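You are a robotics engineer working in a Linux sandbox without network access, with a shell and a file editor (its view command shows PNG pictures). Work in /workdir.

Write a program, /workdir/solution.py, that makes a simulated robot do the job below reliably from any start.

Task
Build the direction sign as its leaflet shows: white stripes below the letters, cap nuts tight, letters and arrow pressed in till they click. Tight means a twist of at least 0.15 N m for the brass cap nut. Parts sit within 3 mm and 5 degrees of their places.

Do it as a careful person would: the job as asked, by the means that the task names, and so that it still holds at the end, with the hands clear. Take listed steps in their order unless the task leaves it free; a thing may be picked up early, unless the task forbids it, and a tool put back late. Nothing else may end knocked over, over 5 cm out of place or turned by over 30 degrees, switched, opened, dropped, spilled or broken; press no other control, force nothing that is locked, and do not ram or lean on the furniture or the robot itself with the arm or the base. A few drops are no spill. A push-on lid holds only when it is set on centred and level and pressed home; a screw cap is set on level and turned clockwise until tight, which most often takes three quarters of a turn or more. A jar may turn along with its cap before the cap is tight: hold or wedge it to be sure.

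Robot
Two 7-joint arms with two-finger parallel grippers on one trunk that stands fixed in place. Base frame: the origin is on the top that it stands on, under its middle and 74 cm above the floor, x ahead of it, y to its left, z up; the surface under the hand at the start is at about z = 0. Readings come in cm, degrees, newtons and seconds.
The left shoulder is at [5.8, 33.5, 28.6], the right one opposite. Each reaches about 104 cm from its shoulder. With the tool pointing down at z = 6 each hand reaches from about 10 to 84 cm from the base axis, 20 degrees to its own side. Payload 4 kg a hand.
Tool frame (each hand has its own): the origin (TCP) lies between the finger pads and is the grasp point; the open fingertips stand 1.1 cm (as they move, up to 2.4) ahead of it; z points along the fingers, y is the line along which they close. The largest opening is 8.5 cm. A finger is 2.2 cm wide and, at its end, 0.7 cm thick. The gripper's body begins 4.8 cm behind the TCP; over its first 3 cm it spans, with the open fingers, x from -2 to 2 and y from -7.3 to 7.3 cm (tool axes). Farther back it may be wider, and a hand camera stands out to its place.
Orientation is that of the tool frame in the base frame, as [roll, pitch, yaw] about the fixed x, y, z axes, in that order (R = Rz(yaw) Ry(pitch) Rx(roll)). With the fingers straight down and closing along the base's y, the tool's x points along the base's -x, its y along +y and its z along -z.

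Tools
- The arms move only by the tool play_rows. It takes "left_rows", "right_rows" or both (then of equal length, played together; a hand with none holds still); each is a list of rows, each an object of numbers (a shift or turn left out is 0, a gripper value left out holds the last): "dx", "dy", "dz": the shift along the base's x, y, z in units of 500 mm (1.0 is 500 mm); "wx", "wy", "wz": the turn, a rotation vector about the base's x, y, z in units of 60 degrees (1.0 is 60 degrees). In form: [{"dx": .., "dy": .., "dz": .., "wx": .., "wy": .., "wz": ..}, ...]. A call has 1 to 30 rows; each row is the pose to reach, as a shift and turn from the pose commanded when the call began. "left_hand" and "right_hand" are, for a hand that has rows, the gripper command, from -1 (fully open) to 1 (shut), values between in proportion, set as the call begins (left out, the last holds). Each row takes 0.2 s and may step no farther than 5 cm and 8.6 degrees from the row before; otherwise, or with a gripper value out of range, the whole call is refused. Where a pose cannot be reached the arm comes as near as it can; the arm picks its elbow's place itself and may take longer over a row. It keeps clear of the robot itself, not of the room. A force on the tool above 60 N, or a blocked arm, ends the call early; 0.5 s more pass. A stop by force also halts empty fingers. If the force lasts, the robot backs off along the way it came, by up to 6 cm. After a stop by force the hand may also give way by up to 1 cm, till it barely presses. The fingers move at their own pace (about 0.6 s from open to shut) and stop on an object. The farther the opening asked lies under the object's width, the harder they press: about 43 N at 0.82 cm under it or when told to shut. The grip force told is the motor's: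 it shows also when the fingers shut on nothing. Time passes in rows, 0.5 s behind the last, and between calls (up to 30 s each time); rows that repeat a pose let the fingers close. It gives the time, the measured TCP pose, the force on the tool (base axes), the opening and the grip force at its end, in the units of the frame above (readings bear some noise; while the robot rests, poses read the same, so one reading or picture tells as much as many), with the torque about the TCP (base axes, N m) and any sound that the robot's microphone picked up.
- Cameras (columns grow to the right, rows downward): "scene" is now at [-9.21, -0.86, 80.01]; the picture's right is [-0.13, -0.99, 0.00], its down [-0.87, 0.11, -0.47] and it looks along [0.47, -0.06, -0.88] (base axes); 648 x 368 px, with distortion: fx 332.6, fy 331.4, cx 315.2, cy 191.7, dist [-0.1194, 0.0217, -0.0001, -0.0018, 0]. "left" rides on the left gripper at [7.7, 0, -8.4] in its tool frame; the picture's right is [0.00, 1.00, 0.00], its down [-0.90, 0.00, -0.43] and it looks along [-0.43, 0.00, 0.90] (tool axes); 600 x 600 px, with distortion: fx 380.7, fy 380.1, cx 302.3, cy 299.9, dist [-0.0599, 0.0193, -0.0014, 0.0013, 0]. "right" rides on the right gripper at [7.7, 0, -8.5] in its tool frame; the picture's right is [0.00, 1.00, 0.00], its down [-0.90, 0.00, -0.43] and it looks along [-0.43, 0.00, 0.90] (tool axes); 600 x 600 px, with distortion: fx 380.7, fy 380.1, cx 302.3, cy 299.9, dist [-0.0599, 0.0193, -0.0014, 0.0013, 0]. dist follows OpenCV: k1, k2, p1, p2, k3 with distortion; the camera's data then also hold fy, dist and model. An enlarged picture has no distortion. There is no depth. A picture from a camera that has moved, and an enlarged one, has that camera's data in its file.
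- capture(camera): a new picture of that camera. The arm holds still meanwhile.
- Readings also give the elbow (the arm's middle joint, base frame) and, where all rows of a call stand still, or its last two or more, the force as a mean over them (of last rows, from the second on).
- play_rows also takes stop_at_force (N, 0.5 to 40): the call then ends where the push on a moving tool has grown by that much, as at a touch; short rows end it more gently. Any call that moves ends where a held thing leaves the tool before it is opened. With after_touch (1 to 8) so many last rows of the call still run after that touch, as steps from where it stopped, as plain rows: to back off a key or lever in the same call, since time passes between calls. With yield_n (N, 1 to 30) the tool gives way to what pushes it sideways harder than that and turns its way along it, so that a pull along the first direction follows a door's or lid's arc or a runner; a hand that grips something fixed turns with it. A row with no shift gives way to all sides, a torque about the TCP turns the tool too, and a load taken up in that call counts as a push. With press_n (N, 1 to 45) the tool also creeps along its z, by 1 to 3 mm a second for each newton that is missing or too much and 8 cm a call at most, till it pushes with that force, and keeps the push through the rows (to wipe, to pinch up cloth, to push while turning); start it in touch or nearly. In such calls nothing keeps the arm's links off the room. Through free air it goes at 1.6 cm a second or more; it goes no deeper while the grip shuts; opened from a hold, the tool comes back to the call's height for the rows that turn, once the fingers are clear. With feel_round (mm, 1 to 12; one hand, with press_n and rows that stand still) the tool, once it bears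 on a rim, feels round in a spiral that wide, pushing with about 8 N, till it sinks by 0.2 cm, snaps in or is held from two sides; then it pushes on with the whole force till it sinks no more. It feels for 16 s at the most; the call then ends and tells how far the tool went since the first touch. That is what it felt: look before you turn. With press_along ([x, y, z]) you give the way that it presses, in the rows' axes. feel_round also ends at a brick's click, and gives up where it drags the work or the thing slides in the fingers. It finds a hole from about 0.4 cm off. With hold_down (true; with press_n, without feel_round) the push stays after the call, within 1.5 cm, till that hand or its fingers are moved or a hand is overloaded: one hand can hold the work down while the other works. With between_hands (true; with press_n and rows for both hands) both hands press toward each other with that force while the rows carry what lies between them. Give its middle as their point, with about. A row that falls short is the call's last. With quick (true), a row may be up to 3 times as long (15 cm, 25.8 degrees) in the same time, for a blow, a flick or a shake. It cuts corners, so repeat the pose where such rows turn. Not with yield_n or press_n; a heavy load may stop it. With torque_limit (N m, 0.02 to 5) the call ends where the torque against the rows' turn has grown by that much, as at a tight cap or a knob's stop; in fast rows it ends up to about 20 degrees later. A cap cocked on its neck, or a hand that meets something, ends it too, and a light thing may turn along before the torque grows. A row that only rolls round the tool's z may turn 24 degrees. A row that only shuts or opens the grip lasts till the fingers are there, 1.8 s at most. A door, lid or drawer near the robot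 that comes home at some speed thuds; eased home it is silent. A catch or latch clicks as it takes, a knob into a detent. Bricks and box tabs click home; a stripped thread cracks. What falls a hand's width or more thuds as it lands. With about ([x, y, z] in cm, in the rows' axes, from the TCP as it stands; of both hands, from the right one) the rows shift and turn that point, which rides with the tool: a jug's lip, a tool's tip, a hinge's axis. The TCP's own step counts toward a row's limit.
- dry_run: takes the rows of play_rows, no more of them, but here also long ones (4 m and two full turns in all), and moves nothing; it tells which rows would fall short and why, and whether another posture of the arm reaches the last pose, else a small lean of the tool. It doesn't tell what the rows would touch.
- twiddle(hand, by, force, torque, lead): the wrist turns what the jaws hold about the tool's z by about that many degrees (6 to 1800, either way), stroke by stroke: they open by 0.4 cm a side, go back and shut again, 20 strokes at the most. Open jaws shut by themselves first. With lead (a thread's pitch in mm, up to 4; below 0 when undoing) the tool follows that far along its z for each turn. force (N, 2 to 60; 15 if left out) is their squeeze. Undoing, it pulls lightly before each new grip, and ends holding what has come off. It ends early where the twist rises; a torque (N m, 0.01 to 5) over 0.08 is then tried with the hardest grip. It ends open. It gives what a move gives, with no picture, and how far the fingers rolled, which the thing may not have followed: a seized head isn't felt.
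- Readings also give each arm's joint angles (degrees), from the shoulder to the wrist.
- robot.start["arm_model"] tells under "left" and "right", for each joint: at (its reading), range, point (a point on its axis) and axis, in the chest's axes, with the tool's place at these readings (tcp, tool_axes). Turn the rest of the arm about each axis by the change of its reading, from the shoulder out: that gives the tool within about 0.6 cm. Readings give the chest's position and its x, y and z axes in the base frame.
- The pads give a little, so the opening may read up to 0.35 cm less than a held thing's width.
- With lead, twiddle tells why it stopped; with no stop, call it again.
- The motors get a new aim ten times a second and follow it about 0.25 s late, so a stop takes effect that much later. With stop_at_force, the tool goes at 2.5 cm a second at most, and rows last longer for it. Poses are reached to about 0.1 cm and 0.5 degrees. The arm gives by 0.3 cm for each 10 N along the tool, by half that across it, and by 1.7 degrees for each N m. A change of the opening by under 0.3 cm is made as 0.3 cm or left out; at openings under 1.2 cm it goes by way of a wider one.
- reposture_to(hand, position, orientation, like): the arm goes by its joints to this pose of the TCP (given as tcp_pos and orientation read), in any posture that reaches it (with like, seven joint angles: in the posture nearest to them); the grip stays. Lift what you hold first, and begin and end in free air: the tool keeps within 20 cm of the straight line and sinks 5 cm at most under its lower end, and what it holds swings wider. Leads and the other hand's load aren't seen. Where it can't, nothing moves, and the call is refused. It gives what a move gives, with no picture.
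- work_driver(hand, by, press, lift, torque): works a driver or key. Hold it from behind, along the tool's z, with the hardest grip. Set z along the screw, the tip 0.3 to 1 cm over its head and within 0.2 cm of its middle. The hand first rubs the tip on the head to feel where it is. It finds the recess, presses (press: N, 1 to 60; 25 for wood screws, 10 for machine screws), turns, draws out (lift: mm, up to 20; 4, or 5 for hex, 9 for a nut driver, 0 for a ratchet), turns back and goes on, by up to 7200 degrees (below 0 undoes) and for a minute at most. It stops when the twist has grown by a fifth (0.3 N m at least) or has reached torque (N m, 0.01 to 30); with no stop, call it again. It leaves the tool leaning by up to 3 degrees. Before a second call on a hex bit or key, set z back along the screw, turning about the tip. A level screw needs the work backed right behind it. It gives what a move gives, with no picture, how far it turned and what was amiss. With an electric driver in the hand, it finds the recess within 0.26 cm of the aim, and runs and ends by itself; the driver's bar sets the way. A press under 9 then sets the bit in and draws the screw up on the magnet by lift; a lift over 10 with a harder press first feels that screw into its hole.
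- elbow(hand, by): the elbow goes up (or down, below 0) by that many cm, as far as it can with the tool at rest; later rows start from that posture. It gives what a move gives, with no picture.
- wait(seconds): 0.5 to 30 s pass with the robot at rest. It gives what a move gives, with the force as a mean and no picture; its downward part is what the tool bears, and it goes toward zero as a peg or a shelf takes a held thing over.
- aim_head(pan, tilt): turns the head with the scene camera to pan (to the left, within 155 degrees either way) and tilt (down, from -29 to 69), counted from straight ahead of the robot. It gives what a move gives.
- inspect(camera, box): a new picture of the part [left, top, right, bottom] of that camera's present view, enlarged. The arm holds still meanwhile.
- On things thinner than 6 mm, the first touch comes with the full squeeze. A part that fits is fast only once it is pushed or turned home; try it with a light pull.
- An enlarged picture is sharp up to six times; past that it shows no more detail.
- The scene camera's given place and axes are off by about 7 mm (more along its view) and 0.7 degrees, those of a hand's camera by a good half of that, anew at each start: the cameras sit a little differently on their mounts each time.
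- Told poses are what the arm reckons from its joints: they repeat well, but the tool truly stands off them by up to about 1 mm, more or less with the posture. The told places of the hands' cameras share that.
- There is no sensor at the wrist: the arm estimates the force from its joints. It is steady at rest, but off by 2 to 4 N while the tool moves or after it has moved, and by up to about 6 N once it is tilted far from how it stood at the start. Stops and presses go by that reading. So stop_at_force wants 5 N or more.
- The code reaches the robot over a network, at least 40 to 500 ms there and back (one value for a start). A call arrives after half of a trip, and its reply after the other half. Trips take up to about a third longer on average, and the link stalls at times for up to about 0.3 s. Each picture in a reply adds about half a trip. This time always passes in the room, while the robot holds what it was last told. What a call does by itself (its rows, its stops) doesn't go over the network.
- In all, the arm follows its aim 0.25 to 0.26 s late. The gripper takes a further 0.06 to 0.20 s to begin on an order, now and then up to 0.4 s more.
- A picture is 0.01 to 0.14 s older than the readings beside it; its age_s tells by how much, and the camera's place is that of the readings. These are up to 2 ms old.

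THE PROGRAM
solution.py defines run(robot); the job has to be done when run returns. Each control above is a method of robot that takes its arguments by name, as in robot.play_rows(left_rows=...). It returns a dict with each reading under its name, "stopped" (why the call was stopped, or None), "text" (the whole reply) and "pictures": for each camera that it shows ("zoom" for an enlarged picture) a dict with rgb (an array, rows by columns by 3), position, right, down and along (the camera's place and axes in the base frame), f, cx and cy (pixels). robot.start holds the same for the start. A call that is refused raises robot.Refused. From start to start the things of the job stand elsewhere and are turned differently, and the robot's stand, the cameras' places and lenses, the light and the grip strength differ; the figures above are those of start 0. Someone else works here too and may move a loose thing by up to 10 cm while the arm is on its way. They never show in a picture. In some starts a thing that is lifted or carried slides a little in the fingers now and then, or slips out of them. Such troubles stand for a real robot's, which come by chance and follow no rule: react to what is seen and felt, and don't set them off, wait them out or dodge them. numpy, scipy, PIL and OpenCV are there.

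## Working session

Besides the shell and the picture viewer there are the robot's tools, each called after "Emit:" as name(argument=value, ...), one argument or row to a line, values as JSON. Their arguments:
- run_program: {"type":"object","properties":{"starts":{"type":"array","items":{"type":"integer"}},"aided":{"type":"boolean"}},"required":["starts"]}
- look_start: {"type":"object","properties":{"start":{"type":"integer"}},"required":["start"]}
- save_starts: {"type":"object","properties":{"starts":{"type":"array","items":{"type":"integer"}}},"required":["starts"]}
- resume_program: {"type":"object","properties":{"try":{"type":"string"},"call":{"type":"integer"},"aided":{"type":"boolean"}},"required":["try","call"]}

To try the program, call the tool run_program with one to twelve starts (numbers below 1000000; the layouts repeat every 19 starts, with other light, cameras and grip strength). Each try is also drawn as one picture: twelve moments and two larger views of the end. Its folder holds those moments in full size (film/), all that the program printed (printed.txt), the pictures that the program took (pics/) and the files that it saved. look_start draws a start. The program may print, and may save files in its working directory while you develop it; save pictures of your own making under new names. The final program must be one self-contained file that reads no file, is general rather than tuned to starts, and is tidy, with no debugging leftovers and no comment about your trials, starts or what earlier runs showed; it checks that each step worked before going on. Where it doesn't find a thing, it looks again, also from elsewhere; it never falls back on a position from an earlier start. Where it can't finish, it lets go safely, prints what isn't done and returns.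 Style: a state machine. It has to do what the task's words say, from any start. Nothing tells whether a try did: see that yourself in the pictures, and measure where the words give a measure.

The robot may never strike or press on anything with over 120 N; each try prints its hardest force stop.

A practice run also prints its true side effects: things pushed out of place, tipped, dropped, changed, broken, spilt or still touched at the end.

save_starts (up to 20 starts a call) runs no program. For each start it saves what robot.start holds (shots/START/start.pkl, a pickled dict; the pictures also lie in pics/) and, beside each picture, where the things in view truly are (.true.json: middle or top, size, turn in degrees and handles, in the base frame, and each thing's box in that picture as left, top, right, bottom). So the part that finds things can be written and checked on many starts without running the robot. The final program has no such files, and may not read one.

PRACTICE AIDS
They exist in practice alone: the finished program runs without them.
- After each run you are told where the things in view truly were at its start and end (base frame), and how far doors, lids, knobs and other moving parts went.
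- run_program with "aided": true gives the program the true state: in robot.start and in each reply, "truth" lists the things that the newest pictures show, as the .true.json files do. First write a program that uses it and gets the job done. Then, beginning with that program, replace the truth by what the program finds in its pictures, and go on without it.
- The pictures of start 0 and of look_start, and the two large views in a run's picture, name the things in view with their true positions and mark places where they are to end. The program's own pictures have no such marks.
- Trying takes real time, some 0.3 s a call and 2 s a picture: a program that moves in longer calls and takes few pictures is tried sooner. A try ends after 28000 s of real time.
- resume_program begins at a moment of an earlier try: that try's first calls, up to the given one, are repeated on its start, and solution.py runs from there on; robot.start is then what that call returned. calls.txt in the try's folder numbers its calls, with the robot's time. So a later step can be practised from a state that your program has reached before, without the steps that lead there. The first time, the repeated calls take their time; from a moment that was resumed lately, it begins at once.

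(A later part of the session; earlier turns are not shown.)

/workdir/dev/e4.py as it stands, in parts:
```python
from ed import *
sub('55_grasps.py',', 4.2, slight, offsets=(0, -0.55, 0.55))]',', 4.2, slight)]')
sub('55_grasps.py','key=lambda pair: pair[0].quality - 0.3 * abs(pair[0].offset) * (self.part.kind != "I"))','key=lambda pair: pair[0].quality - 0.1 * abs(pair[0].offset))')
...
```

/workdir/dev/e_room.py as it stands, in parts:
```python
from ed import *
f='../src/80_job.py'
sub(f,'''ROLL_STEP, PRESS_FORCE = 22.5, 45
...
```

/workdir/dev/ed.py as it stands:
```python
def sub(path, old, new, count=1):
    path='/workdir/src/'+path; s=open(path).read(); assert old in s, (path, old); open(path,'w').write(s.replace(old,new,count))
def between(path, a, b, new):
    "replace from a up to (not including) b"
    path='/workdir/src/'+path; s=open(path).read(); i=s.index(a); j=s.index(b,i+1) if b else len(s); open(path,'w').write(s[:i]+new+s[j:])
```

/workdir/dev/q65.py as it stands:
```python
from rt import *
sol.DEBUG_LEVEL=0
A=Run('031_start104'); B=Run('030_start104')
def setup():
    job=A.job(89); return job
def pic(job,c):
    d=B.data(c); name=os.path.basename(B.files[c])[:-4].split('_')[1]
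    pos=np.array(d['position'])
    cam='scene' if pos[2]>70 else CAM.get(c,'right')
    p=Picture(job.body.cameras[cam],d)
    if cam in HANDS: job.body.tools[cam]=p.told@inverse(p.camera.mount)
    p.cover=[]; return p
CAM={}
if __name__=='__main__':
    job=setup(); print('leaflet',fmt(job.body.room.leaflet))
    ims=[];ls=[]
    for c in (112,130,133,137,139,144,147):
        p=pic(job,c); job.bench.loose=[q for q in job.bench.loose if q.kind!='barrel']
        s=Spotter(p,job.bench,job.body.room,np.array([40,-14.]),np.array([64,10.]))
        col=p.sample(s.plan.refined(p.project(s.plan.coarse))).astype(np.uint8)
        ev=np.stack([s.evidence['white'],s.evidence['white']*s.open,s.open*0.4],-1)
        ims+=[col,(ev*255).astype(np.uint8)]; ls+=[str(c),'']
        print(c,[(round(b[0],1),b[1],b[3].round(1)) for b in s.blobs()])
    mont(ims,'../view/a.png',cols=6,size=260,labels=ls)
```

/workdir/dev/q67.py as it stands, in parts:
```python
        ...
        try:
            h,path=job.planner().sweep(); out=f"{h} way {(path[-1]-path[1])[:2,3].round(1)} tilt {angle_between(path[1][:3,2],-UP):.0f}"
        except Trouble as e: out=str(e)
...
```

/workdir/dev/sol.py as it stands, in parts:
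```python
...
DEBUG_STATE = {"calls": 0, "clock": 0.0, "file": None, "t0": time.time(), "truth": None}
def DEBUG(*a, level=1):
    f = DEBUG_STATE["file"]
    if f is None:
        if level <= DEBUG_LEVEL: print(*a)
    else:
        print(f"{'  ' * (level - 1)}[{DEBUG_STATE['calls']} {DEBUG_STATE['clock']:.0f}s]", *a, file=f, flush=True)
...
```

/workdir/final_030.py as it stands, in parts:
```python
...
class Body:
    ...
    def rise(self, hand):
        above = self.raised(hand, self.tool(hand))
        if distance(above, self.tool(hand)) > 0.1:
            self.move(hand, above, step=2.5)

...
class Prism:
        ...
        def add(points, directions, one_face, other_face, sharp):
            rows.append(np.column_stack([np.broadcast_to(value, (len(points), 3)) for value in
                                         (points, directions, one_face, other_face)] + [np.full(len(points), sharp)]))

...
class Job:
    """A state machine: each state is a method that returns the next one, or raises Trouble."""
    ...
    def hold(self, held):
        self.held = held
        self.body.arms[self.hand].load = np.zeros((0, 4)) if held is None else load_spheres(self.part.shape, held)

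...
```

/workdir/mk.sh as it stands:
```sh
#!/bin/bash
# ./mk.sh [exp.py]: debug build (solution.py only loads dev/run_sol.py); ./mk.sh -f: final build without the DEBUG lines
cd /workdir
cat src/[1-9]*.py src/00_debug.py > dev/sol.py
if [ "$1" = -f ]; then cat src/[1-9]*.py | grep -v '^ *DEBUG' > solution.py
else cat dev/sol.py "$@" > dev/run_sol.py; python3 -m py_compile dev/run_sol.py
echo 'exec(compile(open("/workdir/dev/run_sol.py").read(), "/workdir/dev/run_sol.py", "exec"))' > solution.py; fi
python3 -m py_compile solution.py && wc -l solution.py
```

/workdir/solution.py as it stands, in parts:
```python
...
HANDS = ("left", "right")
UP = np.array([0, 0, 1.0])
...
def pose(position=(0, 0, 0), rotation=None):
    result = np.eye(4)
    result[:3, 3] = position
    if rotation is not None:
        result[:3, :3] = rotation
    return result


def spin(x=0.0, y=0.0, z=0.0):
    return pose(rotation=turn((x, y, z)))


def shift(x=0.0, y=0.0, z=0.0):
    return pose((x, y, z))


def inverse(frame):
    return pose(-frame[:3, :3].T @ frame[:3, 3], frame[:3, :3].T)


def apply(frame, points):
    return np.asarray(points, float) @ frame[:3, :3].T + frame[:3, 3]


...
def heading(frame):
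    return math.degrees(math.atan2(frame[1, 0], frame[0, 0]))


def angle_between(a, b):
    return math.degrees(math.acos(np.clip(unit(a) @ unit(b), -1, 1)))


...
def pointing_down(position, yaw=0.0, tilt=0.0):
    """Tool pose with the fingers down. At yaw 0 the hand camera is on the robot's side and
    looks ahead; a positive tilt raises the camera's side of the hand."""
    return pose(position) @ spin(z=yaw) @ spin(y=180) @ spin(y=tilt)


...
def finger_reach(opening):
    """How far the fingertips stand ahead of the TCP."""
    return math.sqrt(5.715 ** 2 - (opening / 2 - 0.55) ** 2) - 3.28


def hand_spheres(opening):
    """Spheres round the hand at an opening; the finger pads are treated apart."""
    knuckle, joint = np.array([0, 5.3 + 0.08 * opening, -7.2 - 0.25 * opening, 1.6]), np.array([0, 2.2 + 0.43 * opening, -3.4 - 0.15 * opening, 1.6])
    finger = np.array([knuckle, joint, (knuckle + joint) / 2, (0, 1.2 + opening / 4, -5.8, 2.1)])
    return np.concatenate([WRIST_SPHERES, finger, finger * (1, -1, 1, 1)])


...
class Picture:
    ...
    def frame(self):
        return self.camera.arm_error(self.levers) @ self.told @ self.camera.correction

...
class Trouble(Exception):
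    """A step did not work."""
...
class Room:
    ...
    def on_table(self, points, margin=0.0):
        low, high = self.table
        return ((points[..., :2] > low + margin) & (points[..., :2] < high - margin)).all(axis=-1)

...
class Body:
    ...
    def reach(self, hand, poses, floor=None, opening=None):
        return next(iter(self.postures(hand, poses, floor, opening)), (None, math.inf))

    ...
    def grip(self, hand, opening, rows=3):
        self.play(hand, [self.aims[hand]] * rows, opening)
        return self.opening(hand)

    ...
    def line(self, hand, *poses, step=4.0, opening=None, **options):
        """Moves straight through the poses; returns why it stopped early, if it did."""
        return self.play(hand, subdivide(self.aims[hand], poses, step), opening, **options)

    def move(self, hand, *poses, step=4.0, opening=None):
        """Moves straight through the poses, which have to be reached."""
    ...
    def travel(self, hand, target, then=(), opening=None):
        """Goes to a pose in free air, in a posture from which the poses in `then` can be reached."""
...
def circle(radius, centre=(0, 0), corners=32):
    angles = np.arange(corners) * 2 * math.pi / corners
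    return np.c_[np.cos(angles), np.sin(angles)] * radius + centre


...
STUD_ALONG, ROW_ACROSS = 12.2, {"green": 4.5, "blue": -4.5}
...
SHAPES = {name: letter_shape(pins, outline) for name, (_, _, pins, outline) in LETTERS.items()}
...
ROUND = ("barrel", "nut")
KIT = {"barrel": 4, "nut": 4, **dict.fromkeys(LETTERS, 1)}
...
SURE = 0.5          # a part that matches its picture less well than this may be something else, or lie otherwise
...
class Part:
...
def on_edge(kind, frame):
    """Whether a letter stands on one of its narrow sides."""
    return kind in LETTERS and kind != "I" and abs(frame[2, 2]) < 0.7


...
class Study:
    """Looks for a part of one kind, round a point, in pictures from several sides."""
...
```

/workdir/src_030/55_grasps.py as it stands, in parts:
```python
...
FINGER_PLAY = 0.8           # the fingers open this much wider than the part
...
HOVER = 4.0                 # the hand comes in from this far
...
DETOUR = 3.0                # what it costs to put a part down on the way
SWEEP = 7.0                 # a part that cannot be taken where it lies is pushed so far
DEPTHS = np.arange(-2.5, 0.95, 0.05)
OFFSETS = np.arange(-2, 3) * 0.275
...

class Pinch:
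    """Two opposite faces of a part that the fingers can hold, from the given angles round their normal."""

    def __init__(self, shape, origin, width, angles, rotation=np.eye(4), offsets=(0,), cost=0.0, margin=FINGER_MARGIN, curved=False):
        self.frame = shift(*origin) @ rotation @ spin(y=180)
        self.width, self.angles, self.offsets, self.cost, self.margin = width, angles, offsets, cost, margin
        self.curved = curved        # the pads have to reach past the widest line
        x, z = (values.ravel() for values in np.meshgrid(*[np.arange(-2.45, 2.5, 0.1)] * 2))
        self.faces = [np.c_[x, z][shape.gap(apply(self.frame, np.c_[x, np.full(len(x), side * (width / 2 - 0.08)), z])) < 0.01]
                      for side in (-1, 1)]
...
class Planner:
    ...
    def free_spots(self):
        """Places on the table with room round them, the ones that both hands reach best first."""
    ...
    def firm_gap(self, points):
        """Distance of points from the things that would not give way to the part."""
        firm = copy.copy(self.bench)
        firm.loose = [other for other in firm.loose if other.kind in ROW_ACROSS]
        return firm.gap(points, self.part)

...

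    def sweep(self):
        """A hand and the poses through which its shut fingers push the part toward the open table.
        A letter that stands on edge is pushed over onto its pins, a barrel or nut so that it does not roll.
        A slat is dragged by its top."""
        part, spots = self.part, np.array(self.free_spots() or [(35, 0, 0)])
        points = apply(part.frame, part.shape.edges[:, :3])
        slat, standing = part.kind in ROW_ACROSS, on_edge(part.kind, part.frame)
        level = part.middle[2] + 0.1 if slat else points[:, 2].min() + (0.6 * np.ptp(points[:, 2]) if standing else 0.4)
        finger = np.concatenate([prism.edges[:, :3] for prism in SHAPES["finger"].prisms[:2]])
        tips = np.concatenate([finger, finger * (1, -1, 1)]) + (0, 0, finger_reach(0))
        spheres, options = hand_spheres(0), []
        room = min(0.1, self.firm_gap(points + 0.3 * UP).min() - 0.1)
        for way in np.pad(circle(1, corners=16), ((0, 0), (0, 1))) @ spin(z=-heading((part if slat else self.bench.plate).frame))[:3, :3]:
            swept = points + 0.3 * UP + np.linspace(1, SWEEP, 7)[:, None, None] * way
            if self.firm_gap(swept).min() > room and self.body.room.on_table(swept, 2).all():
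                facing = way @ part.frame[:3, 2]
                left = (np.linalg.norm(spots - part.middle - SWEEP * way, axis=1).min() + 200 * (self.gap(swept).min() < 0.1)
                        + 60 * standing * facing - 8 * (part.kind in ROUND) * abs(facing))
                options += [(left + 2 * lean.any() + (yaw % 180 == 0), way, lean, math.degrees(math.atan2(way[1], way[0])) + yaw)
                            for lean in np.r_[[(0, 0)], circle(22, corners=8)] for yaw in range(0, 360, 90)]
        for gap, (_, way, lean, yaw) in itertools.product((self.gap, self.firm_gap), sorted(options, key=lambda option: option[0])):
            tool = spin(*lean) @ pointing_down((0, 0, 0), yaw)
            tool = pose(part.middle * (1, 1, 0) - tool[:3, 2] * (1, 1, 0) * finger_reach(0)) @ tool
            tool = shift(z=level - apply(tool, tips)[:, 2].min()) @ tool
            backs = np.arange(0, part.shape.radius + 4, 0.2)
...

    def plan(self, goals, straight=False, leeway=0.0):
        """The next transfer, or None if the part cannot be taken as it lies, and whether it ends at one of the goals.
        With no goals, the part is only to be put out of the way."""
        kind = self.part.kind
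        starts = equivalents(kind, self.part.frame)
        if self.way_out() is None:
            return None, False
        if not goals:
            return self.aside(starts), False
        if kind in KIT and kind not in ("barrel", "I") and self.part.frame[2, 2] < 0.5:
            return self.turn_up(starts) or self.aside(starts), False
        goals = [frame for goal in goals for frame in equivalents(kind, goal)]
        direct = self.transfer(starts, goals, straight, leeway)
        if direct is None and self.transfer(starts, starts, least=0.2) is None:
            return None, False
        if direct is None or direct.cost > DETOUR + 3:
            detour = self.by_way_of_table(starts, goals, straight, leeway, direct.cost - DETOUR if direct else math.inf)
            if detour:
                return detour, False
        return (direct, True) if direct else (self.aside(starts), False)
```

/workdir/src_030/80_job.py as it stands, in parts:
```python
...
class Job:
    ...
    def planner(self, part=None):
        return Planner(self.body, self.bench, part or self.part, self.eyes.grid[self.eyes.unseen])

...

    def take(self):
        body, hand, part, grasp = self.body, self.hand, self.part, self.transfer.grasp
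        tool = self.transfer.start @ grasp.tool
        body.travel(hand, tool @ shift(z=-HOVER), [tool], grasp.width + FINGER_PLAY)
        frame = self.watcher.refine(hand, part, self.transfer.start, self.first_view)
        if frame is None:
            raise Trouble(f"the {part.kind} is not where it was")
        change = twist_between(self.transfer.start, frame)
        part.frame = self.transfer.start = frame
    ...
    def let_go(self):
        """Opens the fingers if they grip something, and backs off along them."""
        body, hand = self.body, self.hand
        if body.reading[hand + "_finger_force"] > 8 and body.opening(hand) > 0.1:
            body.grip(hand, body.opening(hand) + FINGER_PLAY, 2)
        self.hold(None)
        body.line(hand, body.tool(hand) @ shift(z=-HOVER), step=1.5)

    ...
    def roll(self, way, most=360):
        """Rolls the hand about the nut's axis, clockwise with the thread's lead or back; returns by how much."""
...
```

```bash
cd /workdir/dev && python3 - <<'E'
from ed import *
sub('55_grasps.py','''SWEEP = 7.0                 # a part that cannot be taken where it lies is pushed so far
''','''SWEEP, DRAW = 7.0, 3.5      # a part that cannot be taken where it lies is pushed or drawn so far
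''')
between('55_grasps.py','    def sweep(self):','    def plan(self','''    def slides(self, length, frame):
        """The directions, spread round a frame's, in which the part can slide so far, and how bad the place is where it ends."""
        part, spots = self.part, np.array(self.free_spots() or [(35, 0, 0)])
        points = apply(part.frame, part.shape.edges[:, :3]) + 0.3 * UP
        room = min(0.1, self.firm_gap(points).min() - 0.1)
        for way in np.pad(circle(1, corners=16), ((0, 0), (0, 1))) @ spin(z=-heading(frame))[:3, :3]:
            swept = points + np.linspace(1, length, 7)[:, None, None] * way
            if self.firm_gap(swept).min() > room and self.body.room.on_table(swept, 2).all():
                yield way, (np.linalg.norm(spots - part.middle - length * way, axis=1).min() + 200 * (self.gap(swept).min() < 0.1)
                            + 20 * max(2 - self.body.room.gap(swept[-1]).min(), 0))

    def hand_for(self, path, opening, gap):
        """The hand that goes through some poses most easily, or None if the fingers or the hand would touch something."""
        tips, spheres = fingertips(opening), hand_spheres(opening)
        if self.gap(apply(path[1], tips)).min() > 0.15 and self.body.room.gap(apply(path[1], tips)).min() > -0.5 and all(
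                gap(apply(step, tips)).min() > 0.15 and (self.gap(apply(step, spheres[:, :3])) - spheres[:, 3]).min() > 0.2 for step in path):
            cost, hand = min((self.body.reach(hand, path, opening=opening)[1], hand) for hand in HANDS)
            return hand if cost < math.inf else None
        return None

    def push(self):
        """A hand, its opening and the poses through which its shut fingers push the part toward the open table, or None.
        A letter that stands on edge is pushed over onto its pins, a barrel or nut so that it does not roll.
        A slat is dragged by its top."""
        part, tips, options = self.part, fingertips(0), []
        points = apply(part.frame, part.shape.edges[:, :3])
        slat, standing = part.kind in ROW_ACROSS, on_edge(part.kind, part.frame)
        level = part.middle[2] + 0.1 if slat else points[:, 2].min() + (0.6 * np.ptp(points[:, 2]) if standing else 0.4)
        for way, cost in self.slides(SWEEP, (part if slat else self.bench.plate).frame):
            facing = way @ part.frame[:3, 2]
            cost += 60 * standing * facing - 8 * (part.kind in ROUND) * abs(facing)
            options += [(cost + 2 * lean.any() + (yaw % 180 == 0), way, lean, math.degrees(math.atan2(way[1], way[0])) + yaw)
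                        for lean in np.r_[[(0, 0)], circle(22, corners=8)] for yaw in range(0, 360, 90)]
        for gap, (_, way, lean, yaw) in itertools.product((self.gap, self.firm_gap), sorted(options, key=lambda option: option[0])):
            tool = spin(*lean) @ pointing_down((0, 0, 0), yaw)
            tool = pose(part.middle * (1, 1, 0) - tool[:3, 2] * (1, 1, 0) * finger_reach(0)) @ tool
            tool = shift(z=level - apply(tool, tips)[:, 2].min()) @ tool
            backs = np.arange(0, part.shape.radius + 4, 0.2)
            gaps = part.shape.gap(apply(inverse(part.frame), apply(tool, tips) - backs[:, None, None] * way)).min(axis=1)
            back = 0 if slat else backs[gaps < 0.4].max(initial=0) + 0.2
            path = [pose(way * (along - back)) @ tool for along in np.linspace(0, SWEEP + 0.6, 6)]
            path = [path[0] @ shift(z=-HOVER)] + path
            hand = self.hand_for(path, 0, gap)
            if hand:
                return hand, 0, path
        return None

    def draw(self):
        """A hand, its opening and the poses through which it draws a small part toward the open table, or None.
        The fingers pinch it from both sides, however it is turned."""
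        part = self.part
        points = apply(part.frame, part.shape.edges[:, :3])
        slides = sorted(self.slides(DRAW, self.body.room.leaflet), key=lambda slide: slide[1]) if part.kind in KIT else []
        for (way, _), lean, ahead, yaw in itertools.product(slides, (15, 0, 30, 45), (0, 0.35, 0.7), (0, 180)):
            side = np.cross(UP, way)
            across = (points - part.middle) @ side
            opening = min(np.ptp(across) + 1.5 * FINGER_PLAY, 8.4)
            middle = part.middle + ahead * way + (across.min() + across.max()) / 2 * side
            tool = pose(middle) @ spin(*lean * side) @ pointing_down((0, 0, 0), math.degrees(math.atan2(way[1], way[0])) + yaw)
            lowest = apply(tool, fingertips(max(opening - 3, 0)))[:, 2].min()
            tool = tool @ shift(z=(points[:, 2].min() + 0.25 - lowest) / tool[2, 2])
            path = [tool @ shift(z=-HOVER)] + [pose(way * along) @ tool for along in np.linspace(0, DRAW, 3)]
            hand = self.hand_for(path, opening, self.gap)
            if hand:
                return hand, opening, path
        return None

    def sweep(self):
        """A way to move the part to where there is more room. Nothing gets behind a part at the leaflet or a wall to push it."""
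        cornered = self.body.room.gap(self.part.middle) < self.part.shape.radius
        for way in (self.draw, self.push) if cornered else (self.push, self.draw):
            found = way()
            if found:
                return found
        raise Trouble(f"the {self.part.kind} can be neither taken nor pushed from where it lies")

''')
sub('55_grasps.py','''class Pinch:
''','''def fingertips(opening):
    """Points on the edges of both fingers' ends, in the tool frame."""
    finger = np.concatenate([prism.edges[:, :3] for prism in SHAPES["finger"].prisms[:2]]) + (0, opening / 2, finger_reach(opening))
    return np.concatenate([finger, finger * (1, -1, 1)])


class Pinch:
''')
between('80_job.py','    def sweep(self):','    def take(self','''    def sweep(self):
        """Pushes or draws a part that cannot be taken as it lies to where there is more room."""
        body, (self.hand, opening, path) = self.body, self.planner().sweep()
        DEBUG("sweep", self.part.kind, self.part.middle.round(1), opening, (path[-1] - path[1])[:3, 3].round(1), "tilt", round(angle_between(path[1][:3, 2], -UP)))
        body.travel(self.hand, path[0], path[1:], opening)
        if body.line(self.hand, path[1], step=0.5, stop_at_force=12):
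            raise Trouble("the fingers touched something")
        if opening:
            body.grip(self.hand, 0, 1)
        body.line(self.hand, path[-1], step=0.5, stop_at_force=15)
        self.part.frame = pose((body.tool(self.hand) - path[1])[:3, 3]) @ self.part.frame
        if not opening:
            body.move(self.hand, pose(0.1 * (path[1] - path[-1])[:3, 3] + 0.4 * UP) @ body.tool(self.hand))
        self.let_go()
        return self.choose

''')
E
diff <(sed -n '/def sweep/,/def take/p' ../src_030/80_job.py) <(sed -n '/def sweep/,/def take/p' ../src/80_job.py)
cd .. && ./mk.sh >/dev/null && cp final_030.py solution.py && cd dev && sed -i 's/h,path=job.planner().sweep(); out=f"{h} way/h,w,path=job.planner().sweep(); out=f"{h} w {w:.1f} truegap {job.body.room.gap(apply(path[1],fingertips(w))).min()+0.8:.2f} mid in tool {apply(inverse(path[1]),part.middle).round(2)} reach {finger_reach(w):.2f} way/' q67.py && timeout 400 python3 q67.py
cat > q68.py <<'E'
from q65 import *
job=setup(); job.bench.loose=[q for q in job.bench.loose if q.kind!='barrel']
ps=[]
for c in (130,133,137,139,112):
    p=pic(job,c); p.cover=[(SHAPES["leaflet"], job.body.room.leaflet @ spin(x=90))]; ps.append(p)
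job.bench.loose.append(Part('barrel',shift(45.1,-6.7,0),0.9))
q=Study('barrel',ps[:4],job.bench,job.body.room,np.array([52.5,-1.8,2.5])).part([])
print(SURE, q and (q.middle,fmt(q.frame),q.worth))
E
python3 q68.py
```

```text
2,5c2,5
<         """Pushes a part that cannot be taken as it lies to where there is more room."""
<         body, (self.hand, path) = self.body, self.planner().sweep()
<         DEBUG("sweep", self.part.middle.round(1), self.hand, path[1][:3, 3].round(1), path[-1][:3, 3].round(1), path[1][:3, 2].round(2))
<         body.travel(self.hand, path[0], path[1:], 0)
---
>         """Pushes or draws a part that cannot be taken as it lies to where there is more room."""
>         body, (self.hand, opening, path) = self.body, self.planner().sweep()
>         DEBUG("sweep", self.part.kind, self.part.middle.round(1), opening, (path[-1] - path[1])[:3, 3].round(1), "tilt", round(angle_between(path[1][:3, 2], -UP)))
>         body.travel(self.hand, path[0], path[1:], opening)
7a8,9
>         if opening:
>             body.grip(self.hand, 0, 1)
10c12,13
<         body.move(self.hand, pose(0.1 * (path[1] - path[-1])[:3, 3] + 0.4 * UP) @ body.tool(self.hand))
---
>         if not opening:
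>             body.move(self.hand, pose(0.1 * (path[1] - path[-1])[:3, 3] + 0.4 * UP) @ body.tool(self.hand))
barrel 2 0 30 12 sweep right w 3.8 truegap 0.81 mid in tool [0.61 0.   2.61] reach 2.28 way [-3.2  1.3] tilt 30 1.0s
barrel 2 0 0 12 sweep right w 3.6 truegap 1.02 mid in tool [0.49 0.   3.04] reach 2.29 way [-3.2  1.3] tilt 45 1.0s
barrel 2 0 60 -5 sweep right w 3.2 truegap 0.86 mid in tool [ 0.61 -0.    2.6 ] reach 2.33 way [-3.2  1.3] tilt 30 0.9s
barrel 2 0 90 0 sweep left w 3.6 truegap 1.07 mid in tool [0.49 0.   3.03] reach 2.30 way [-3.2 -1.3] tilt 45 0.9s
barrel 2 0 135 -15 sweep left w 3.6 truegap 0.87 mid in tool [0.61 0.   2.61] reach 2.29 way [-3.2  1.3] tilt 30 0.9s
barrel 0 0 0 5 sweep right w 3.1 truegap 1.13 mid in tool [0.49 0.   3.09] reach 2.35 way [-3.2  1.3] tilt 45 3.3s
nut 0 0 0 5 sweep right w 3.4 truegap 0.87 mid in tool [0.61 0.   3.02] reach 2.32 way [-3.2  1.3] tilt 30 2.0s
nut 2 0 40 -8 sweep left w 3.6 truegap 1.13 mid in tool [0.49 0.   2.83] reach 2.29 way [-3.2 -1.3] tilt 45 4.8s
nut 2 1 0 0 take left final=False tilt 45 q 0.54 true gap 1.03 1.3s
E 0 0 20 3 take right final=True tilt 0 q 1.00 true gap 0.35 0.2s
I 0 0 50 3 take right final=False tilt 0 q 1.00 true gap 0.43 3.7s
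W 0 0 100 -10 take left final=True tilt 0 q 1.00 true gap 2.68 0.3s
0.5 (array([52.59 , -1.976,  0.878]), '[53.4   -1.583  0.876] yaw 116.4 tilt 89.9', 0.5543866594348112)
```

```bash
cd /workdir/dev && python3 - <<'E'
from ed import *
sub('55_grasps.py','''in itertools.product(slides, (15, 0, 30, 45), (0, 0.35, 0.7), (0, 180)):''','''in itertools.product(slides, (0, 8, 16, 24, 32), (0, 0.35, 0.7), (0, 180)):''')
sub('55_grasps.py','''            tool = tool @ shift(z=(points[:, 2].min() + 0.25 - lowest) / tool[2, 2])
''','''            tool = tool @ shift(z=(points[:, 2].min() + 0.15 - lowest) / tool[2, 2])
''')
sub('55_grasps.py','''            hand = self.hand_for(path, opening, self.gap)
            if hand:
''','''            hand = apply(inverse(tool), part.middle)[2] < finger_reach(opening) - 0.1 and self.hand_for(path, opening, self.gap)
            if hand:
''')
sub('55_grasps.py','''if self.gap(apply(path[1], tips)).min() > 0.15 and self.body.room''','''if self.gap(apply(path[1], tips)).min() > 0.15 and self.body.room''')
E
cd .. && ./mk.sh >/dev/null && cp final_030.py solution.py && cd dev && timeout 400 python3 q67.py
```

```text
barrel 2 0 30 12 sweep left w 3.7 truegap 0.63 mid in tool [-0.35  0.    1.63] reach 2.28 way [-3.5  0. ] tilt 0 1.0s
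barrel 2 0 0 12 sweep left w 3.1 truegap 0.59 mid in tool [-0.7   0.    1.61] reach 2.35 way [-3.5  0. ] tilt 0 0.9s
barrel 2 0 60 -5 sweep left w 3.7 truegap 0.34 mid in tool [0.   0.   1.63] reach 2.28 way [-3.5  0. ] tilt 0 0.9s
barrel 2 0 90 0 sweep left w 3.0 truegap 0.63 mid in tool [-0.7   0.    1.61] reach 2.36 way [-3.5  0. ] tilt 0 0.9s
barrel 2 0 135 -15 sweep right w 3.8 truegap 0.37 mid in tool [0.   0.   1.63] reach 2.27 way [-3.5  0. ] tilt 0 0.9s
barrel 0 0 0 5 sweep left w 3.1 truegap 0.63 mid in tool [-0.7   0.    1.66] reach 2.35 way [-3.5  0. ] tilt 0 3.3s
nut 0 0 0 5 sweep left w 3.4 truegap 0.47 mid in tool [-0.35  0.    1.99] reach 2.32 way [-3.5  0. ] tilt 0 2.0s
nut 2 0 40 -8 sweep left w 3.6 truegap 0.53 mid in tool [-0.35  0.    1.48] reach 2.29 way [-3.5  0. ] tilt 0 4.7s
nut 2 1 0 0 take left final=False tilt 45 q 0.54 true gap 1.03 1.3s
E 0 0 20 3 take right final=True tilt 0 q 1.00 true gap 0.35 0.2s
I 0 0 50 3 take right final=False tilt 0 q 1.00 true gap 0.43 3.5s
W 0 0 100 -10 take left final=True tilt 0 q 1.00 true gap 2.68 0.3s
```

```bash
cd /workdir && cat > exp/foot.py <<'E'

# practice only: leaves barrels against the leaflet's foot, to try the recovery
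_aim, _done, _rng = Job.aim, set(), None
def aim(self):
    global _rng
    body, hand, kind = self.body, self.hand, self.part.kind
    if _rng is None: _rng = np.random.default_rng(int(abs(self.bench.plate.frame[0, 3]) * 1e4))
    n = len(self.bench.built)
    if kind == "barrel" and n in (1, 3) and n not in _done:
        _done.add(n)
        L, tilt = body.room.leaflet, (50 if n == 1 else _rng.choice([0, 50]))
        for k in range(80):
            tool = L @ shift(0, _rng.uniform(-17, 17)) @ pointing_down((0, 0, 0), _rng.uniform(-45, 45) * (tilt > 0), 0) @ spin(y=-tilt * (1 if k % 2 else -1))
            if tool[0, 2] < -0.01: continue
            pts = np.concatenate([apply(tool @ self.held, self.part.shape.corners), apply(tool, fingertips(1.9))])
            tool = shift(z=0.2 - pts[:, 2].min()) @ pose(-L[:3, 0] * (apply(inverse(L), apply(tool @ self.held, self.part.shape.corners))[:, 0].max() + 0.15)) @ tool
            back = pose(-L[:3, 0] * 2.0) @ tool
            sp = hand_spheres(2.7)
            if (self.bench.gap(apply(back, sp[:, :3])) - sp[:, 3]).min() < 0.3 or self.bench.gap(apply(back @ self.held, self.part.shape.middle[None]) + 5 * UP * 0).min() < 0.8: continue
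            if min([9] + [np.linalg.norm((p.middle - tool[:3, 3])[:2]) for p in self.bench.loose]) < 6: continue
            if body.reach(hand, [shift(z=5) @ back, back], opening=2.7)[0] is not None:
                body.travel(hand, shift(z=5) @ back, [back]); body.line(hand, back, tool, step=0.5, stop_at_force=8); body.grip(hand, 3.2, 3)
                DEBUG("TESTDROP", kind, tilt, apply(inverse(L), (tool @ self.held)[:3, 3]).round(1))
                self.hold(None); body.line(hand, body.tool(hand) @ shift(z=-HOVER), step=1.5); body.rise(hand)
                self.part = None; self.seat = None
                raise Trouble("test drop")
    return _aim(self)
Job.aim = aim
DEBUG_STOP = lambda job, state: (len(job.bench.built) >= 4 and state.__name__ == "choose") or DEBUG_STATE["clock"] > 1300
E
./mk.sh exp/foot.py
```

```text
1 solution.py
```

Emit:
run_program(
  starts=[104,97,100,103,108,111],
  aided=true,
)

```text
start 104: the program ran to its end; ended at 500 s after 231 calls; force stops 0; side effects: none; picture: runs/032_start104/film.png
truly, at the start (base frame, cm): dark sign backplate middle [34.2, -13.6, 2.2], turned -92.0 degrees; green sign slat middle [37.2, -43.0, 1.9], turned 0.0 degrees; blue sign slat middle [37.2, -52.0, 1.9], turned 0.0 degrees; standoff barrel middle [47.9, -9.1, 0.9], turned -25.0 degrees; standoff barrel middle [6.0, 14.5, 0.9], turned -158.0 degrees; standoff barrel middle [36.5, 32.1, 0.9], turned 18.0 degrees; standoff barrel middle [20.2, 18.9, 0.9], turned 29.0 degrees; brass cap nut middle [25.3, -32.2, 0.7], turned 14.0 degrees; brass cap nut middle [12.0, -20.8, 0.7], turned 144.0 degrees; brass cap nut middle [43.4, -57.1, 0.7], turned 176.0 degrees; brass cap nut middle [12.9, -9.2, 0.7], turned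 135.0 degrees; white letter e middle [24.7, 29.8, 0.9], turned 65.0 degrees; white letter x middle [20.6, 7.7, 1.0], turned -64.0 degrees; white letter i middle [56.1, 30.1, 0.6], turned 82.0 degrees; white letter t middle [19.9, -3.7, 0.8], turned 140.0 degrees; white letter w middle [13.0, 3.6, 0.9], turned 83.0 degrees
truly, at the end (base frame, cm): dark sign backplate middle [34.2, -13.6, 2.2], turned -92.0 degrees; green sign slat middle [37.2, -43.0, 1.9], turned 0.0 degrees; blue sign slat middle [37.2, -52.0, 1.9], turned 0.0 degrees; standoff barrel middle [29.4, -25.7, 2.1], turned -55.0 degrees; standoff barrel middle [38.4, -25.9, 2.1], turned 8.0 degrees; standoff barrel middle [39.2, -1.5, 2.1], turned 78.0 degrees; standoff barrel middle [30.2, -1.3, 2.1], turned 29.0 degrees; brass cap nut middle [25.3, -32.2, 0.7], turned 14.0 degrees; brass cap nut middle [12.0, -20.8, 0.7], turned 144.0 degrees; brass cap nut middle [43.4, -57.1, 0.7], turned 176.0 degrees; brass cap nut middle [12.9, -9.2, 0.7], turned 135.0 degrees; white letter e middle [24.7, 29.8, 0.9], turned 65.0 degrees; white letter x middle [20.6, 7.7, 1.0], turned -64.0 degrees; white letter i middle [56.1, 30.1, 0.6], turned 82.0 degrees; white letter t middle [19.9, -3.7, 0.8], turned 140.0 degrees; white letter w middle [13.0, 3.6, 0.9], turned 83.0 degrees
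end at call 231 clock 499.6 cpu 77 MB 360

start 97: the program ran to its end; ended at 539 s after 254 calls; force stops 0; side effects: none; picture: runs/032_start97/film.png
truly, at the start (base frame, cm): dark sign backplate middle [31.7, -8.5, 2.2], turned -89.0 degrees; green sign slat middle [37.2, -38.0, 1.9], turned 0.0 degrees; blue sign slat middle [37.2, -47.0, 1.9], turned 0.0 degrees; standoff barrel middle [44.9, 11.0, 0.9], turned 56.0 degrees; standoff barrel middle [11.6, 3.8, 0.9], turned -41.0 degrees; standoff barrel middle [17.9, 2.4, 0.9], turned 74.0 degrees; standoff barrel middle [11.0, 8.9, 0.9], turned -98.0 degrees; brass cap nut middle [10.2, -11.1, 0.7], turned -139.0 degrees; brass cap nut middle [16.5, -11.6, 0.7], turned 106.0 degrees; brass cap nut middle [28.0, -56.3, 0.7], turned 41.0 degrees; brass cap nut middle [43.4, -29.9, 0.7], turned 165.0 degrees; white letter e middle [46.3, 1.1, 1.0], turned -7.0 degrees; white letter x middle [34.6, 41.1, 1.0], turned -86.0 degrees; white letter i middle [49.0, 40.4, 0.6], turned 52.0 degrees; white letter t middle [20.3, 21.3, 0.8], turned -57.0 degrees; white letter w middle [59.7, 23.8, 0.9], turned 61.0 degrees
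truly, at the end (base frame, cm): dark sign backplate middle [31.7, -8.5, 2.2], turned -89.0 degrees; green sign slat middle [37.2, -38.0, 1.9], turned 0.0 degrees; blue sign slat middle [37.2, -47.0, 1.9], turned 0.0 degrees; standoff barrel middle [36.0, 3.8, 2.1], turned 55.0 degrees; standoff barrel middle [36.6, -20.6, 2.1], turned -136.0 degrees; standoff barrel middle [27.6, -20.8, 2.1], turned -21.0 degrees; standoff barrel middle [27.1, 3.6, 2.1], turned -128.0 degrees; brass cap nut middle [10.2, -11.1, 0.7], turned -139.0 degrees; brass cap nut middle [16.5, -11.6, 0.7], turned 106.0 degrees; brass cap nut middle [28.0, -56.3, 0.7], turned 41.0 degrees; brass cap nut middle [43.4, -29.9, 0.7], turned 165.0 degrees; white letter e middle [46.3, 1.1, 1.0], turned -7.0 degrees; white letter t middle [20.3, 21.3, 0.8], turned -57.0 degrees; white letter w middle [59.7, 23.8, 0.9], turned 61.0 degrees; white letter c middle [28.3, 14.6, 1.3], turned 89.0 degrees; white pinned arrow middle [26.9, 33.2, 1.0], turned 178.0 degrees
end at call 254 clock 538.7 cpu 57 MB 360

start 100: the program ran to its end; ended at 398 s after 211 calls; force stops 0; side effects: none; picture: runs/032_start100/film.png
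truly, at the start (base frame, cm): dark sign backplate middle [34.9, -18.4, 2.2], turned 93.0 degrees; green sign slat middle [37.2, -43.0, 1.9], turned 0.0 degrees; blue sign slat middle [37.2, -52.0, 1.9], turned 0.0 degrees; standoff barrel middle [19.2, -17.1, 0.9], turned -96.0 degrees; standoff barrel middle [17.0, 4.4, 0.9], turned 144.0 degrees; standoff barrel middle [61.2, 20.0, 0.9], turned -177.0 degrees; standoff barrel middle [48.8, -11.3, 0.9], turned 179.0 degrees; brass cap nut middle [19.6, -28.0, 0.7], turned 96.0 degrees; brass cap nut middle [48.8, 0.5, 0.7], turned -136.0 degrees; brass cap nut middle [14.0, -12.7, 0.7], turned -163.0 degrees; brass cap nut middle [30.3, -59.6, 0.7], turned -107.0 degrees; white letter e middle [15.9, 11.6, 1.0], turned 4.0 degrees; white letter x middle [9.4, 15.4, 1.0], turned 110.0 degrees; white letter i middle [7.9, 9.2, 0.6], turned 15.0 degrees; white letter t middle [39.6, 2.7, 0.8], turned -81.0 degrees; white letter w middle [53.9, 26.2, 0.9], turned -51.0 degrees
truly, at the end (base frame, cm): dark sign backplate middle [34.9, -18.4, 2.2], turned 93.0 degrees; green sign slat middle [37.2, -43.0, 1.9], turned 0.0 degrees; blue sign slat middle [37.2, -52.0, 1.9], turned 0.0 degrees; standoff barrel middle [40.0, -30.4, 2.1], turned -162.0 degrees; standoff barrel middle [29.7, -6.5, 2.1], turned 114.0 degrees; standoff barrel middle [31.0, -30.8, 2.1], turned -178.0 degrees; standoff barrel middle [38.7, -6.0, 2.1], turned 180.0 degrees; brass cap nut middle [19.6, -28.0, 0.7], turned 96.0 degrees; brass cap nut middle [48.8, 0.5, 0.7], turned -136.0 degrees; brass cap nut middle [14.0, -12.7, 0.7], turned -163.0 degrees; brass cap nut middle [30.3, -59.6, 0.7], turned -107.0 degrees; white letter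 e middle [15.9, 11.6, 1.0], turned 4.0 degrees; white letter x middle [9.4, 15.4, 1.0], turned 110.0 degrees; white letter i middle [7.9, 9.2, 0.6], turned 15.0 degrees; white letter t middle [39.6, 2.7, 0.8], turned -81.0 degrees; white letter w middle [53.9, 26.2, 0.9], turned -51.0 degrees
end at call 211 clock 397.1 cpu 56 MB 360

start 103: the program ran to its end; ended at 602 s after 282 calls; force stops 0; side effects: none; picture: runs/032_start103/film.png
truly, at the start (base frame, cm): dark sign backplate middle [32.9, -13.5, 2.2], turned -92.0 degrees; green sign slat middle [37.2, -43.0, 1.9], turned 0.0 degrees; blue sign slat middle [37.2, -52.0, 1.9], turned 0.0 degrees; standoff barrel middle [19.1, 18.2, 0.9], turned 171.0 degrees; standoff barrel middle [50.2, -6.1, 0.9], turned 2.0 degrees; standoff barrel middle [48.3, 33.1, 0.9], turned 80.0 degrees; standoff barrel middle [31.6, 34.5, 0.9], turned 157.0 degrees; brass cap nut middle [22.3, -33.1, 0.7], turned -52.0 degrees; brass cap nut middle [46.3, -10.1, 0.7], turned -127.0 degrees; brass cap nut middle [36.8, -37.8, 0.7], turned 45.0 degrees; brass cap nut middle [16.4, -22.2, 0.7], turned 2.0 degrees; white letter e middle [22.0, 35.3, 1.0], turned -147.0 degrees; white letter x middle [47.7, -0.1, 1.0], turned 5.0 degrees; white letter i middle [42.4, 6.6, 0.6], turned -147.0 degrees; white letter t middle [18.7, 3.4, 0.8], turned -54.0 degrees; white letter w middle [39.7, 29.2, 1.3], turned 167.0 degrees
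truly, at the end (base frame, cm): dark sign backplate middle [32.9, -13.5, 2.2], turned -92.0 degrees; green sign slat middle [37.2, -43.0, 1.9], turned 0.0 degrees; blue sign slat middle [37.2, -52.0, 1.9], turned 0.0 degrees; standoff barrel middle [28.9, -1.2, 2.1], turned 172.0 degrees; standoff barrel middle [27.8, -25.5, 2.1], turned 48.0 degrees; standoff barrel middle [36.9, -25.8, 2.1], turned -40.0 degrees; standoff barrel middle [37.9, -1.5, 2.1], turned -142.0 degrees; brass cap nut middle [22.3, -33.1, 0.7], turned -52.0 degrees; brass cap nut middle [46.3, -10.1, 0.7], turned -127.0 degrees; brass cap nut middle [36.8, -37.8, 0.7], turned 45.0 degrees; brass cap nut middle [16.4, -22.2, 0.7], turned 2.0 degrees; white letter e middle [22.0, 35.3, 1.0], turned -147.0 degrees; white letter x middle [47.7, -0.1, 1.0], turned 5.0 degrees; white letter i middle [42.4, 6.6, 0.6], turned -147.0 degrees; white letter t middle [18.7, 3.4, 0.8], turned -54.0 degrees; white letter w middle [39.7, 29.2, 1.3], turned 167.0 degrees
end at call 282 clock 601.3 cpu 71 MB 364

start 108: the program ran to its end; ended at 598 s after 295 calls; force stops 0; side effects: none; picture: runs/032_start108/film.png
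truly, at the start (base frame, cm): dark sign backplate middle [31.2, -2.2, 2.2], turned -84.0 degrees; green sign slat middle [37.2, -33.0, 1.9], turned 0.0 degrees; blue sign slat middle [37.2, -42.0, 1.9], turned 0.0 degrees; standoff barrel middle [44.6, 14.6, 0.9], turned 1.0 degrees; standoff barrel middle [46.8, 10.5, 0.9], turned -135.0 degrees; standoff barrel middle [53.3, 42.0, 0.9], turned 150.0 degrees; standoff barrel middle [5.9, 20.5, 0.9], turned 11.0 degrees; brass cap nut middle [9.6, -22.5, 0.7], turned 140.0 degrees; brass cap nut middle [46.3, -4.5, 0.7], turned 42.0 degrees; brass cap nut middle [11.7, -13.4, 0.7], turned 25.0 degrees; brass cap nut middle [38.0, -24.2, 0.7], turned -98.0 degrees; white letter e middle [41.7, 19.1, 1.0], turned 98.0 degrees; white letter x middle [21.1, 37.2, 1.0], turned 130.0 degrees; white letter i middle [40.1, 43.6, 0.6], turned -170.0 degrees; white letter t middle [16.7, 23.4, 0.8], turned 84.0 degrees; white letter w middle [24.1, 45.0, 0.9], turned 133.0 degrees
truly, at the end (base frame, cm): dark sign backplate middle [31.2, -2.2, 2.2], turned -84.0 degrees; green sign slat middle [37.2, -33.0, 1.9], turned 0.0 degrees; blue sign slat middle [37.2, -42.0, 1.9], turned 0.0 degrees; standoff barrel middle [28.1, -14.9, 2.1], turned -22.0 degrees; standoff barrel middle [34.3, 10.4, 2.1], turned -136.0 degrees; standoff barrel middle [37.0, -13.8, 2.1], turned 150.0 degrees; standoff barrel middle [25.4, 9.5, 2.1], turned -19.0 degrees; brass cap nut middle [9.6, -22.5, 0.7], turned 140.0 degrees; brass cap nut middle [46.3, -4.5, 0.7], turned 42.0 degrees; brass cap nut middle [11.7, -13.4, 0.7], turned 25.0 degrees; brass cap nut middle [38.0, -24.2, 0.7], turned -98.0 degrees; white letter e middle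 [41.7, 19.1, 1.0], turned 98.0 degrees; white letter x middle [21.1, 37.2, 1.0], turned 130.0 degrees; white letter t middle [16.7, 23.4, 0.8], turned 84.0 degrees; white letter w middle [24.1, 45.0, 0.9], turned 133.0 degrees; white letter c middle [65.2, 25.0, 0.9], turned 14.0 degrees
end at call 295 clock 597.4 cpu 73 MB 359

start 111: the program ran to its end; ended at 633 s after 304 calls; force stops 0; side effects: none; picture: runs/032_start111/film.png
truly, at the start (base frame, cm): dark sign backplate middle [34.0, -10.3, 2.2], turned -92.0 degrees; green sign slat middle [37.2, -43.0, 1.9], turned 0.0 degrees; blue sign slat middle [37.2, -52.0, 1.9], turned 0.0 degrees; standoff barrel middle [21.2, -17.6, 0.9], turned 38.0 degrees; standoff barrel middle [17.5, 3.5, 0.9], turned -119.0 degrees; standoff barrel middle [49.9, 1.5, 0.9], turned -149.0 degrees; standoff barrel middle [17.9, -11.3, 0.9], turned 72.0 degrees; brass cap nut middle [38.9, -31.5, 0.7], turned -16.0 degrees; brass cap nut middle [43.0, -38.2, 0.7], turned -22.0 degrees; brass cap nut middle [8.0, -25.4, 0.7], turned -52.0 degrees; brass cap nut middle [48.2, -22.2, 0.7], turned -119.0 degrees; white letter e middle [18.0, 10.5, 1.0], turned -108.0 degrees; white letter x middle [35.8, 29.1, 1.1], turned -108.0 degrees; white letter i middle [62.2, 16.0, 0.6], turned -173.0 degrees; white letter t middle [18.1, -5.5, 0.8], turned -161.0 degrees; white letter w middle [46.9, 30.2, 0.9], turned 146.0 degrees
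truly, at the end (base frame, cm): dark sign backplate middle [34.0, -10.3, 2.2], turned -92.0 degrees; green sign slat middle [37.2, -43.0, 1.9], turned 0.0 degrees; blue sign slat middle [37.2, -52.0, 1.9], turned 0.0 degrees; standoff barrel middle [29.1, -22.3, 2.1], turned 37.0 degrees; standoff barrel middle [30.0, 2.0, 2.1], turned -148.0 degrees; standoff barrel middle [39.0, 1.7, 2.1], turned -148.0 degrees; standoff barrel middle [38.1, -22.7, 2.1], turned -12.0 degrees; brass cap nut middle [38.9, -31.5, 0.7], turned -16.0 degrees; brass cap nut middle [43.0, -38.2, 0.7], turned -22.0 degrees; brass cap nut middle [8.0, -25.4, 0.7], turned -52.0 degrees; brass cap nut middle [48.2, -22.2, 0.7], turned -119.0 degrees; white letter e middle [18.0, 10.5, 1.0], turned -108.0 degrees; white letter x middle [35.8, 29.1, 1.1], turned -108.0 degrees; white letter i middle [62.2, 16.0, 0.6], turned -173.0 degrees; white letter t middle [18.1, -5.5, 0.8], turned -161.0 degrees; white letter c middle [17.8, 26.9, 0.9], turned -56.0 degrees
end at call 304 clock 633.0 cpu 69 MB 352
```

```bash
cd /workdir; cp final_030.py solution.py; for s in 104 97 100 103 108 111; do echo "--- $s"; grep -E 'TESTDROP|TROUBLE|\] sweep|studied|== (check|put_down)|Traceback|Error' runs/032_start$s/log.txt | sed 's/  */ /g' | cut -c1-130 | head -32; done
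```

```text
--- 104
[112 275s] == check barrel right cpu 51
[139 321s] == check barrel left cpu 57
[163 360s] == check barrel right cpu 60
[173 374s] TROUBLE the right hand fell short of its pose: stopped in row 3 (right hand): the held thing left the tool; the command
[185 393s] studied barrel [10.3 12.6 1.5] [10.28 12.58 0.87] 94 90 0.75 [127, 123, 122, 114, 114, 114]
[198 422s] TESTDROP barrel 0 [ -2.1 -15.5 0.9]
[199 424s] TROUBLE test drop [ 52.4 -29.2 8. ] 3.21
[230 500s] == check barrel right cpu 77
--- 97
[113 240s] == check barrel right cpu 25
[128 269s] TESTDROP barrel 50 [-0.8 11.4 0.9]
[130 271s] TROUBLE test drop [46.9 7.5 7.5] 3.15
[152 311s] == check barrel left cpu 37
[176 350s] == check barrel right cpu 41
[205 425s] TESTDROP barrel 0 [-2.1 -4.2 0.9]
[206 427s] TROUBLE test drop [ 50.6 -10. 8. ] 3.15
[253 539s] == check barrel left cpu 56
--- 100
[120 240s] == check barrel right cpu 31
[129 257s] TROUBLE the barrel is not where it was [ 19.4 -17.1 6.6] 2.73
[152 299s] == check barrel right cpu 42
[176 340s] == check barrel left cpu 46
[192 366s] studied barrel [18.8 -9.1 1.7] [18.78 -9.07 0.89] 166 179 0.77 [189, 189, 189, 188, 185, 185]
[210 397s] == check barrel left cpu 55
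--- 103
[118 262s] == check barrel right cpu 26
[137 304s] TESTDROP barrel 50 [ -0.8 -16. 0.9]
[139 307s] TROUBLE test drop [ 47.7 -29.7 7.6] 3.19
[161 346s] == check barrel right cpu 35
[186 389s] == check barrel left cpu 38
[227 502s] TESTDROP barrel 50 [ -0.6 -10.1 1.3]
[229 504s] TROUBLE test drop [ 47.6 -25.9 7.5] 3.15
[229 504s] TROUBLE no camera gets a view of the place [ 47.6 -25.9 7.5] 3.15
[248 532s] sweep barrel [ 51.8 -23.6 1. ] 3.713997559644043 [-3.5 0. 0. ] tilt 0
[281 601s] == check barrel left cpu 71
--- 108
[117 233s] == check barrel right cpu 30
[135 272s] TESTDROP barrel 50 [ -0.8 -13.2 0.9]
[137 274s] TROUBLE test drop [ 47.8 -17.2 7.5] 3.2
[163 321s] == check barrel right cpu 43
[188 360s] == check barrel left cpu 46
[223 446s] TESTDROP barrel 0 [-2.1 15.2 0.9]
[224 448s] TROUBLE test drop [52. 12.7 7.9] 3.15
[294 597s] == check barrel left cpu 73
--- 111
[116 233s] == check barrel right cpu 23
[134 271s] TESTDROP barrel 50 [ -0.8 -15.9 0.9]
[136 273s] TROUBLE test drop [ 47.6 -28.4 7.5] 3.17
[161 308s] == check barrel left cpu 35
[184 340s] == check barrel right cpu 39
[213 411s] TESTDROP barrel 0 [-2.1 9.3 0.9]
[214 412s] TROUBLE test drop [52. -3.2 8. ] 3.17
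[303 633s] == check barrel left cpu 69
```

```bash
cd /workdir; cmp solution.py final_030.py && echo "solution = final_030"; dev/L 032_start111 213 304 '==|seen|TROUBLE' | cut -c1-150 | head -40; dev/L 032_start103 227 281 '==|seen|TROUBLE|sweep|refined' | cut -c1-150
```

```text
solution = final_030
[214 412s] TROUBLE test drop [52. -3.2 8. ] 3.17
[214 412s] == recover left cpu 50
[214 412s] == choose left cpu 50
[218 421s] seen right
[223 433s] seen left
[233 448s] seen right
[237 459s] seen left
[241 468s] seen right
[245 479s] seen left
[248 483s] seen left
[252 491s] seen left
[256 506s] seen right
[260 520s] seen left
[264 538s] seen right
[268 550s] seen left
[273 566s] seen right
[278 588s] seen left
[281 591s] seen left ('barrel', [51.1, -3.1, 0.9], 0.67)
[281 591s] == look barrel left cpu 65
[284 608s] seen left ('barrel', [51.1, -3.1, 0.9], 0.9)
[284 608s] == take barrel left cpu 66
[290 617s] == aim barrel left cpu 67
[298 623s] == insert barrel left cpu 68
[301 630s] == release barrel left cpu 68
[303 633s] == check barrel left cpu 69
[304 633s] == choose barrel left cpu 69
[229 504s] TROUBLE test drop [ 47.6 -25.9 7.5] 3.15
[229 504s] == recover left cpu 57
[229 504s] == choose left cpu 57
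[229 504s] == look barrel left cpu 57
[229 504s] TROUBLE no camera gets a view of the place [ 47.6 -25.9 7.5] 3.15
[229 504s] == recover barrel left cpu 57
[229 504s] == choose barrel left cpu 57
[245 511s] seen scene ('arrow', [53.6, 20.1, 1.4], 0.86)
[245 511s] seen scene ('W', [39.7, 29.4, 1.6], 0.75) ('C', [30.6, 10.0, 1.6], 0.7) ('I', [42.8, 6.9, 0.6], 0.66)
[245 511s] seen scene ('E', [22.0, 35.4, 1.4], 0.79)
[245 511s] seen scene
[245 511s] seen scene ('X', [47.8, -0.1, 1.4], 0.87) ('nut', [36.8, -37.8, 0.6], 0.85) ('nut', [46.4, -10.1, 0.6], 0.83) ('barrel', [51.9, -23.7, 1.0]
[245 511s] seen scene ('nut', [22.3, -33.1, 0.6], 0.82)
[245 511s] seen scene ('T', [18.8, 3.3, 1.2], 0.78) ('nut', [16.4, -22.3, 0.6], 0.76)
[245 511s] seen scene
[245 511s] seen scene
[245 511s] seen scene
[245 511s] seen scene
[245 511s] seen scene
[245 511s] == look barrel left cpu 65
[248 532s] seen left ('barrel', [51.8, -23.6, 1.0], 0.82)
[248 532s] == sweep barrel left cpu 65
[248 532s] sweep barrel [ 51.8 -23.6 1. ] 3.713997559644043 [-3.5 0. 0. ] tilt 0
[257 558s] == choose barrel right cpu 65
[257 558s] == look barrel left cpu 66
[262 569s] seen left ('barrel', [48.3, -23.6, 1.0], 0.52)
[262 569s] == take barrel left cpu 69
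[264 574s] refined barrel [ 48.259 -23.598 1.03 ] [-0.08 0.02 0.01 -0.14 0.08 0. ] [0.88 0.9 ] [-81. 68. 69. -44. -9. -10. 73. 82.] 0 7 tilt 90
[268 581s] == aim barrel left cpu 70
[277 592s] == insert barrel left cpu 71
[279 598s] == release barrel left cpu 71
[281 601s] == check barrel left cpu 71
```

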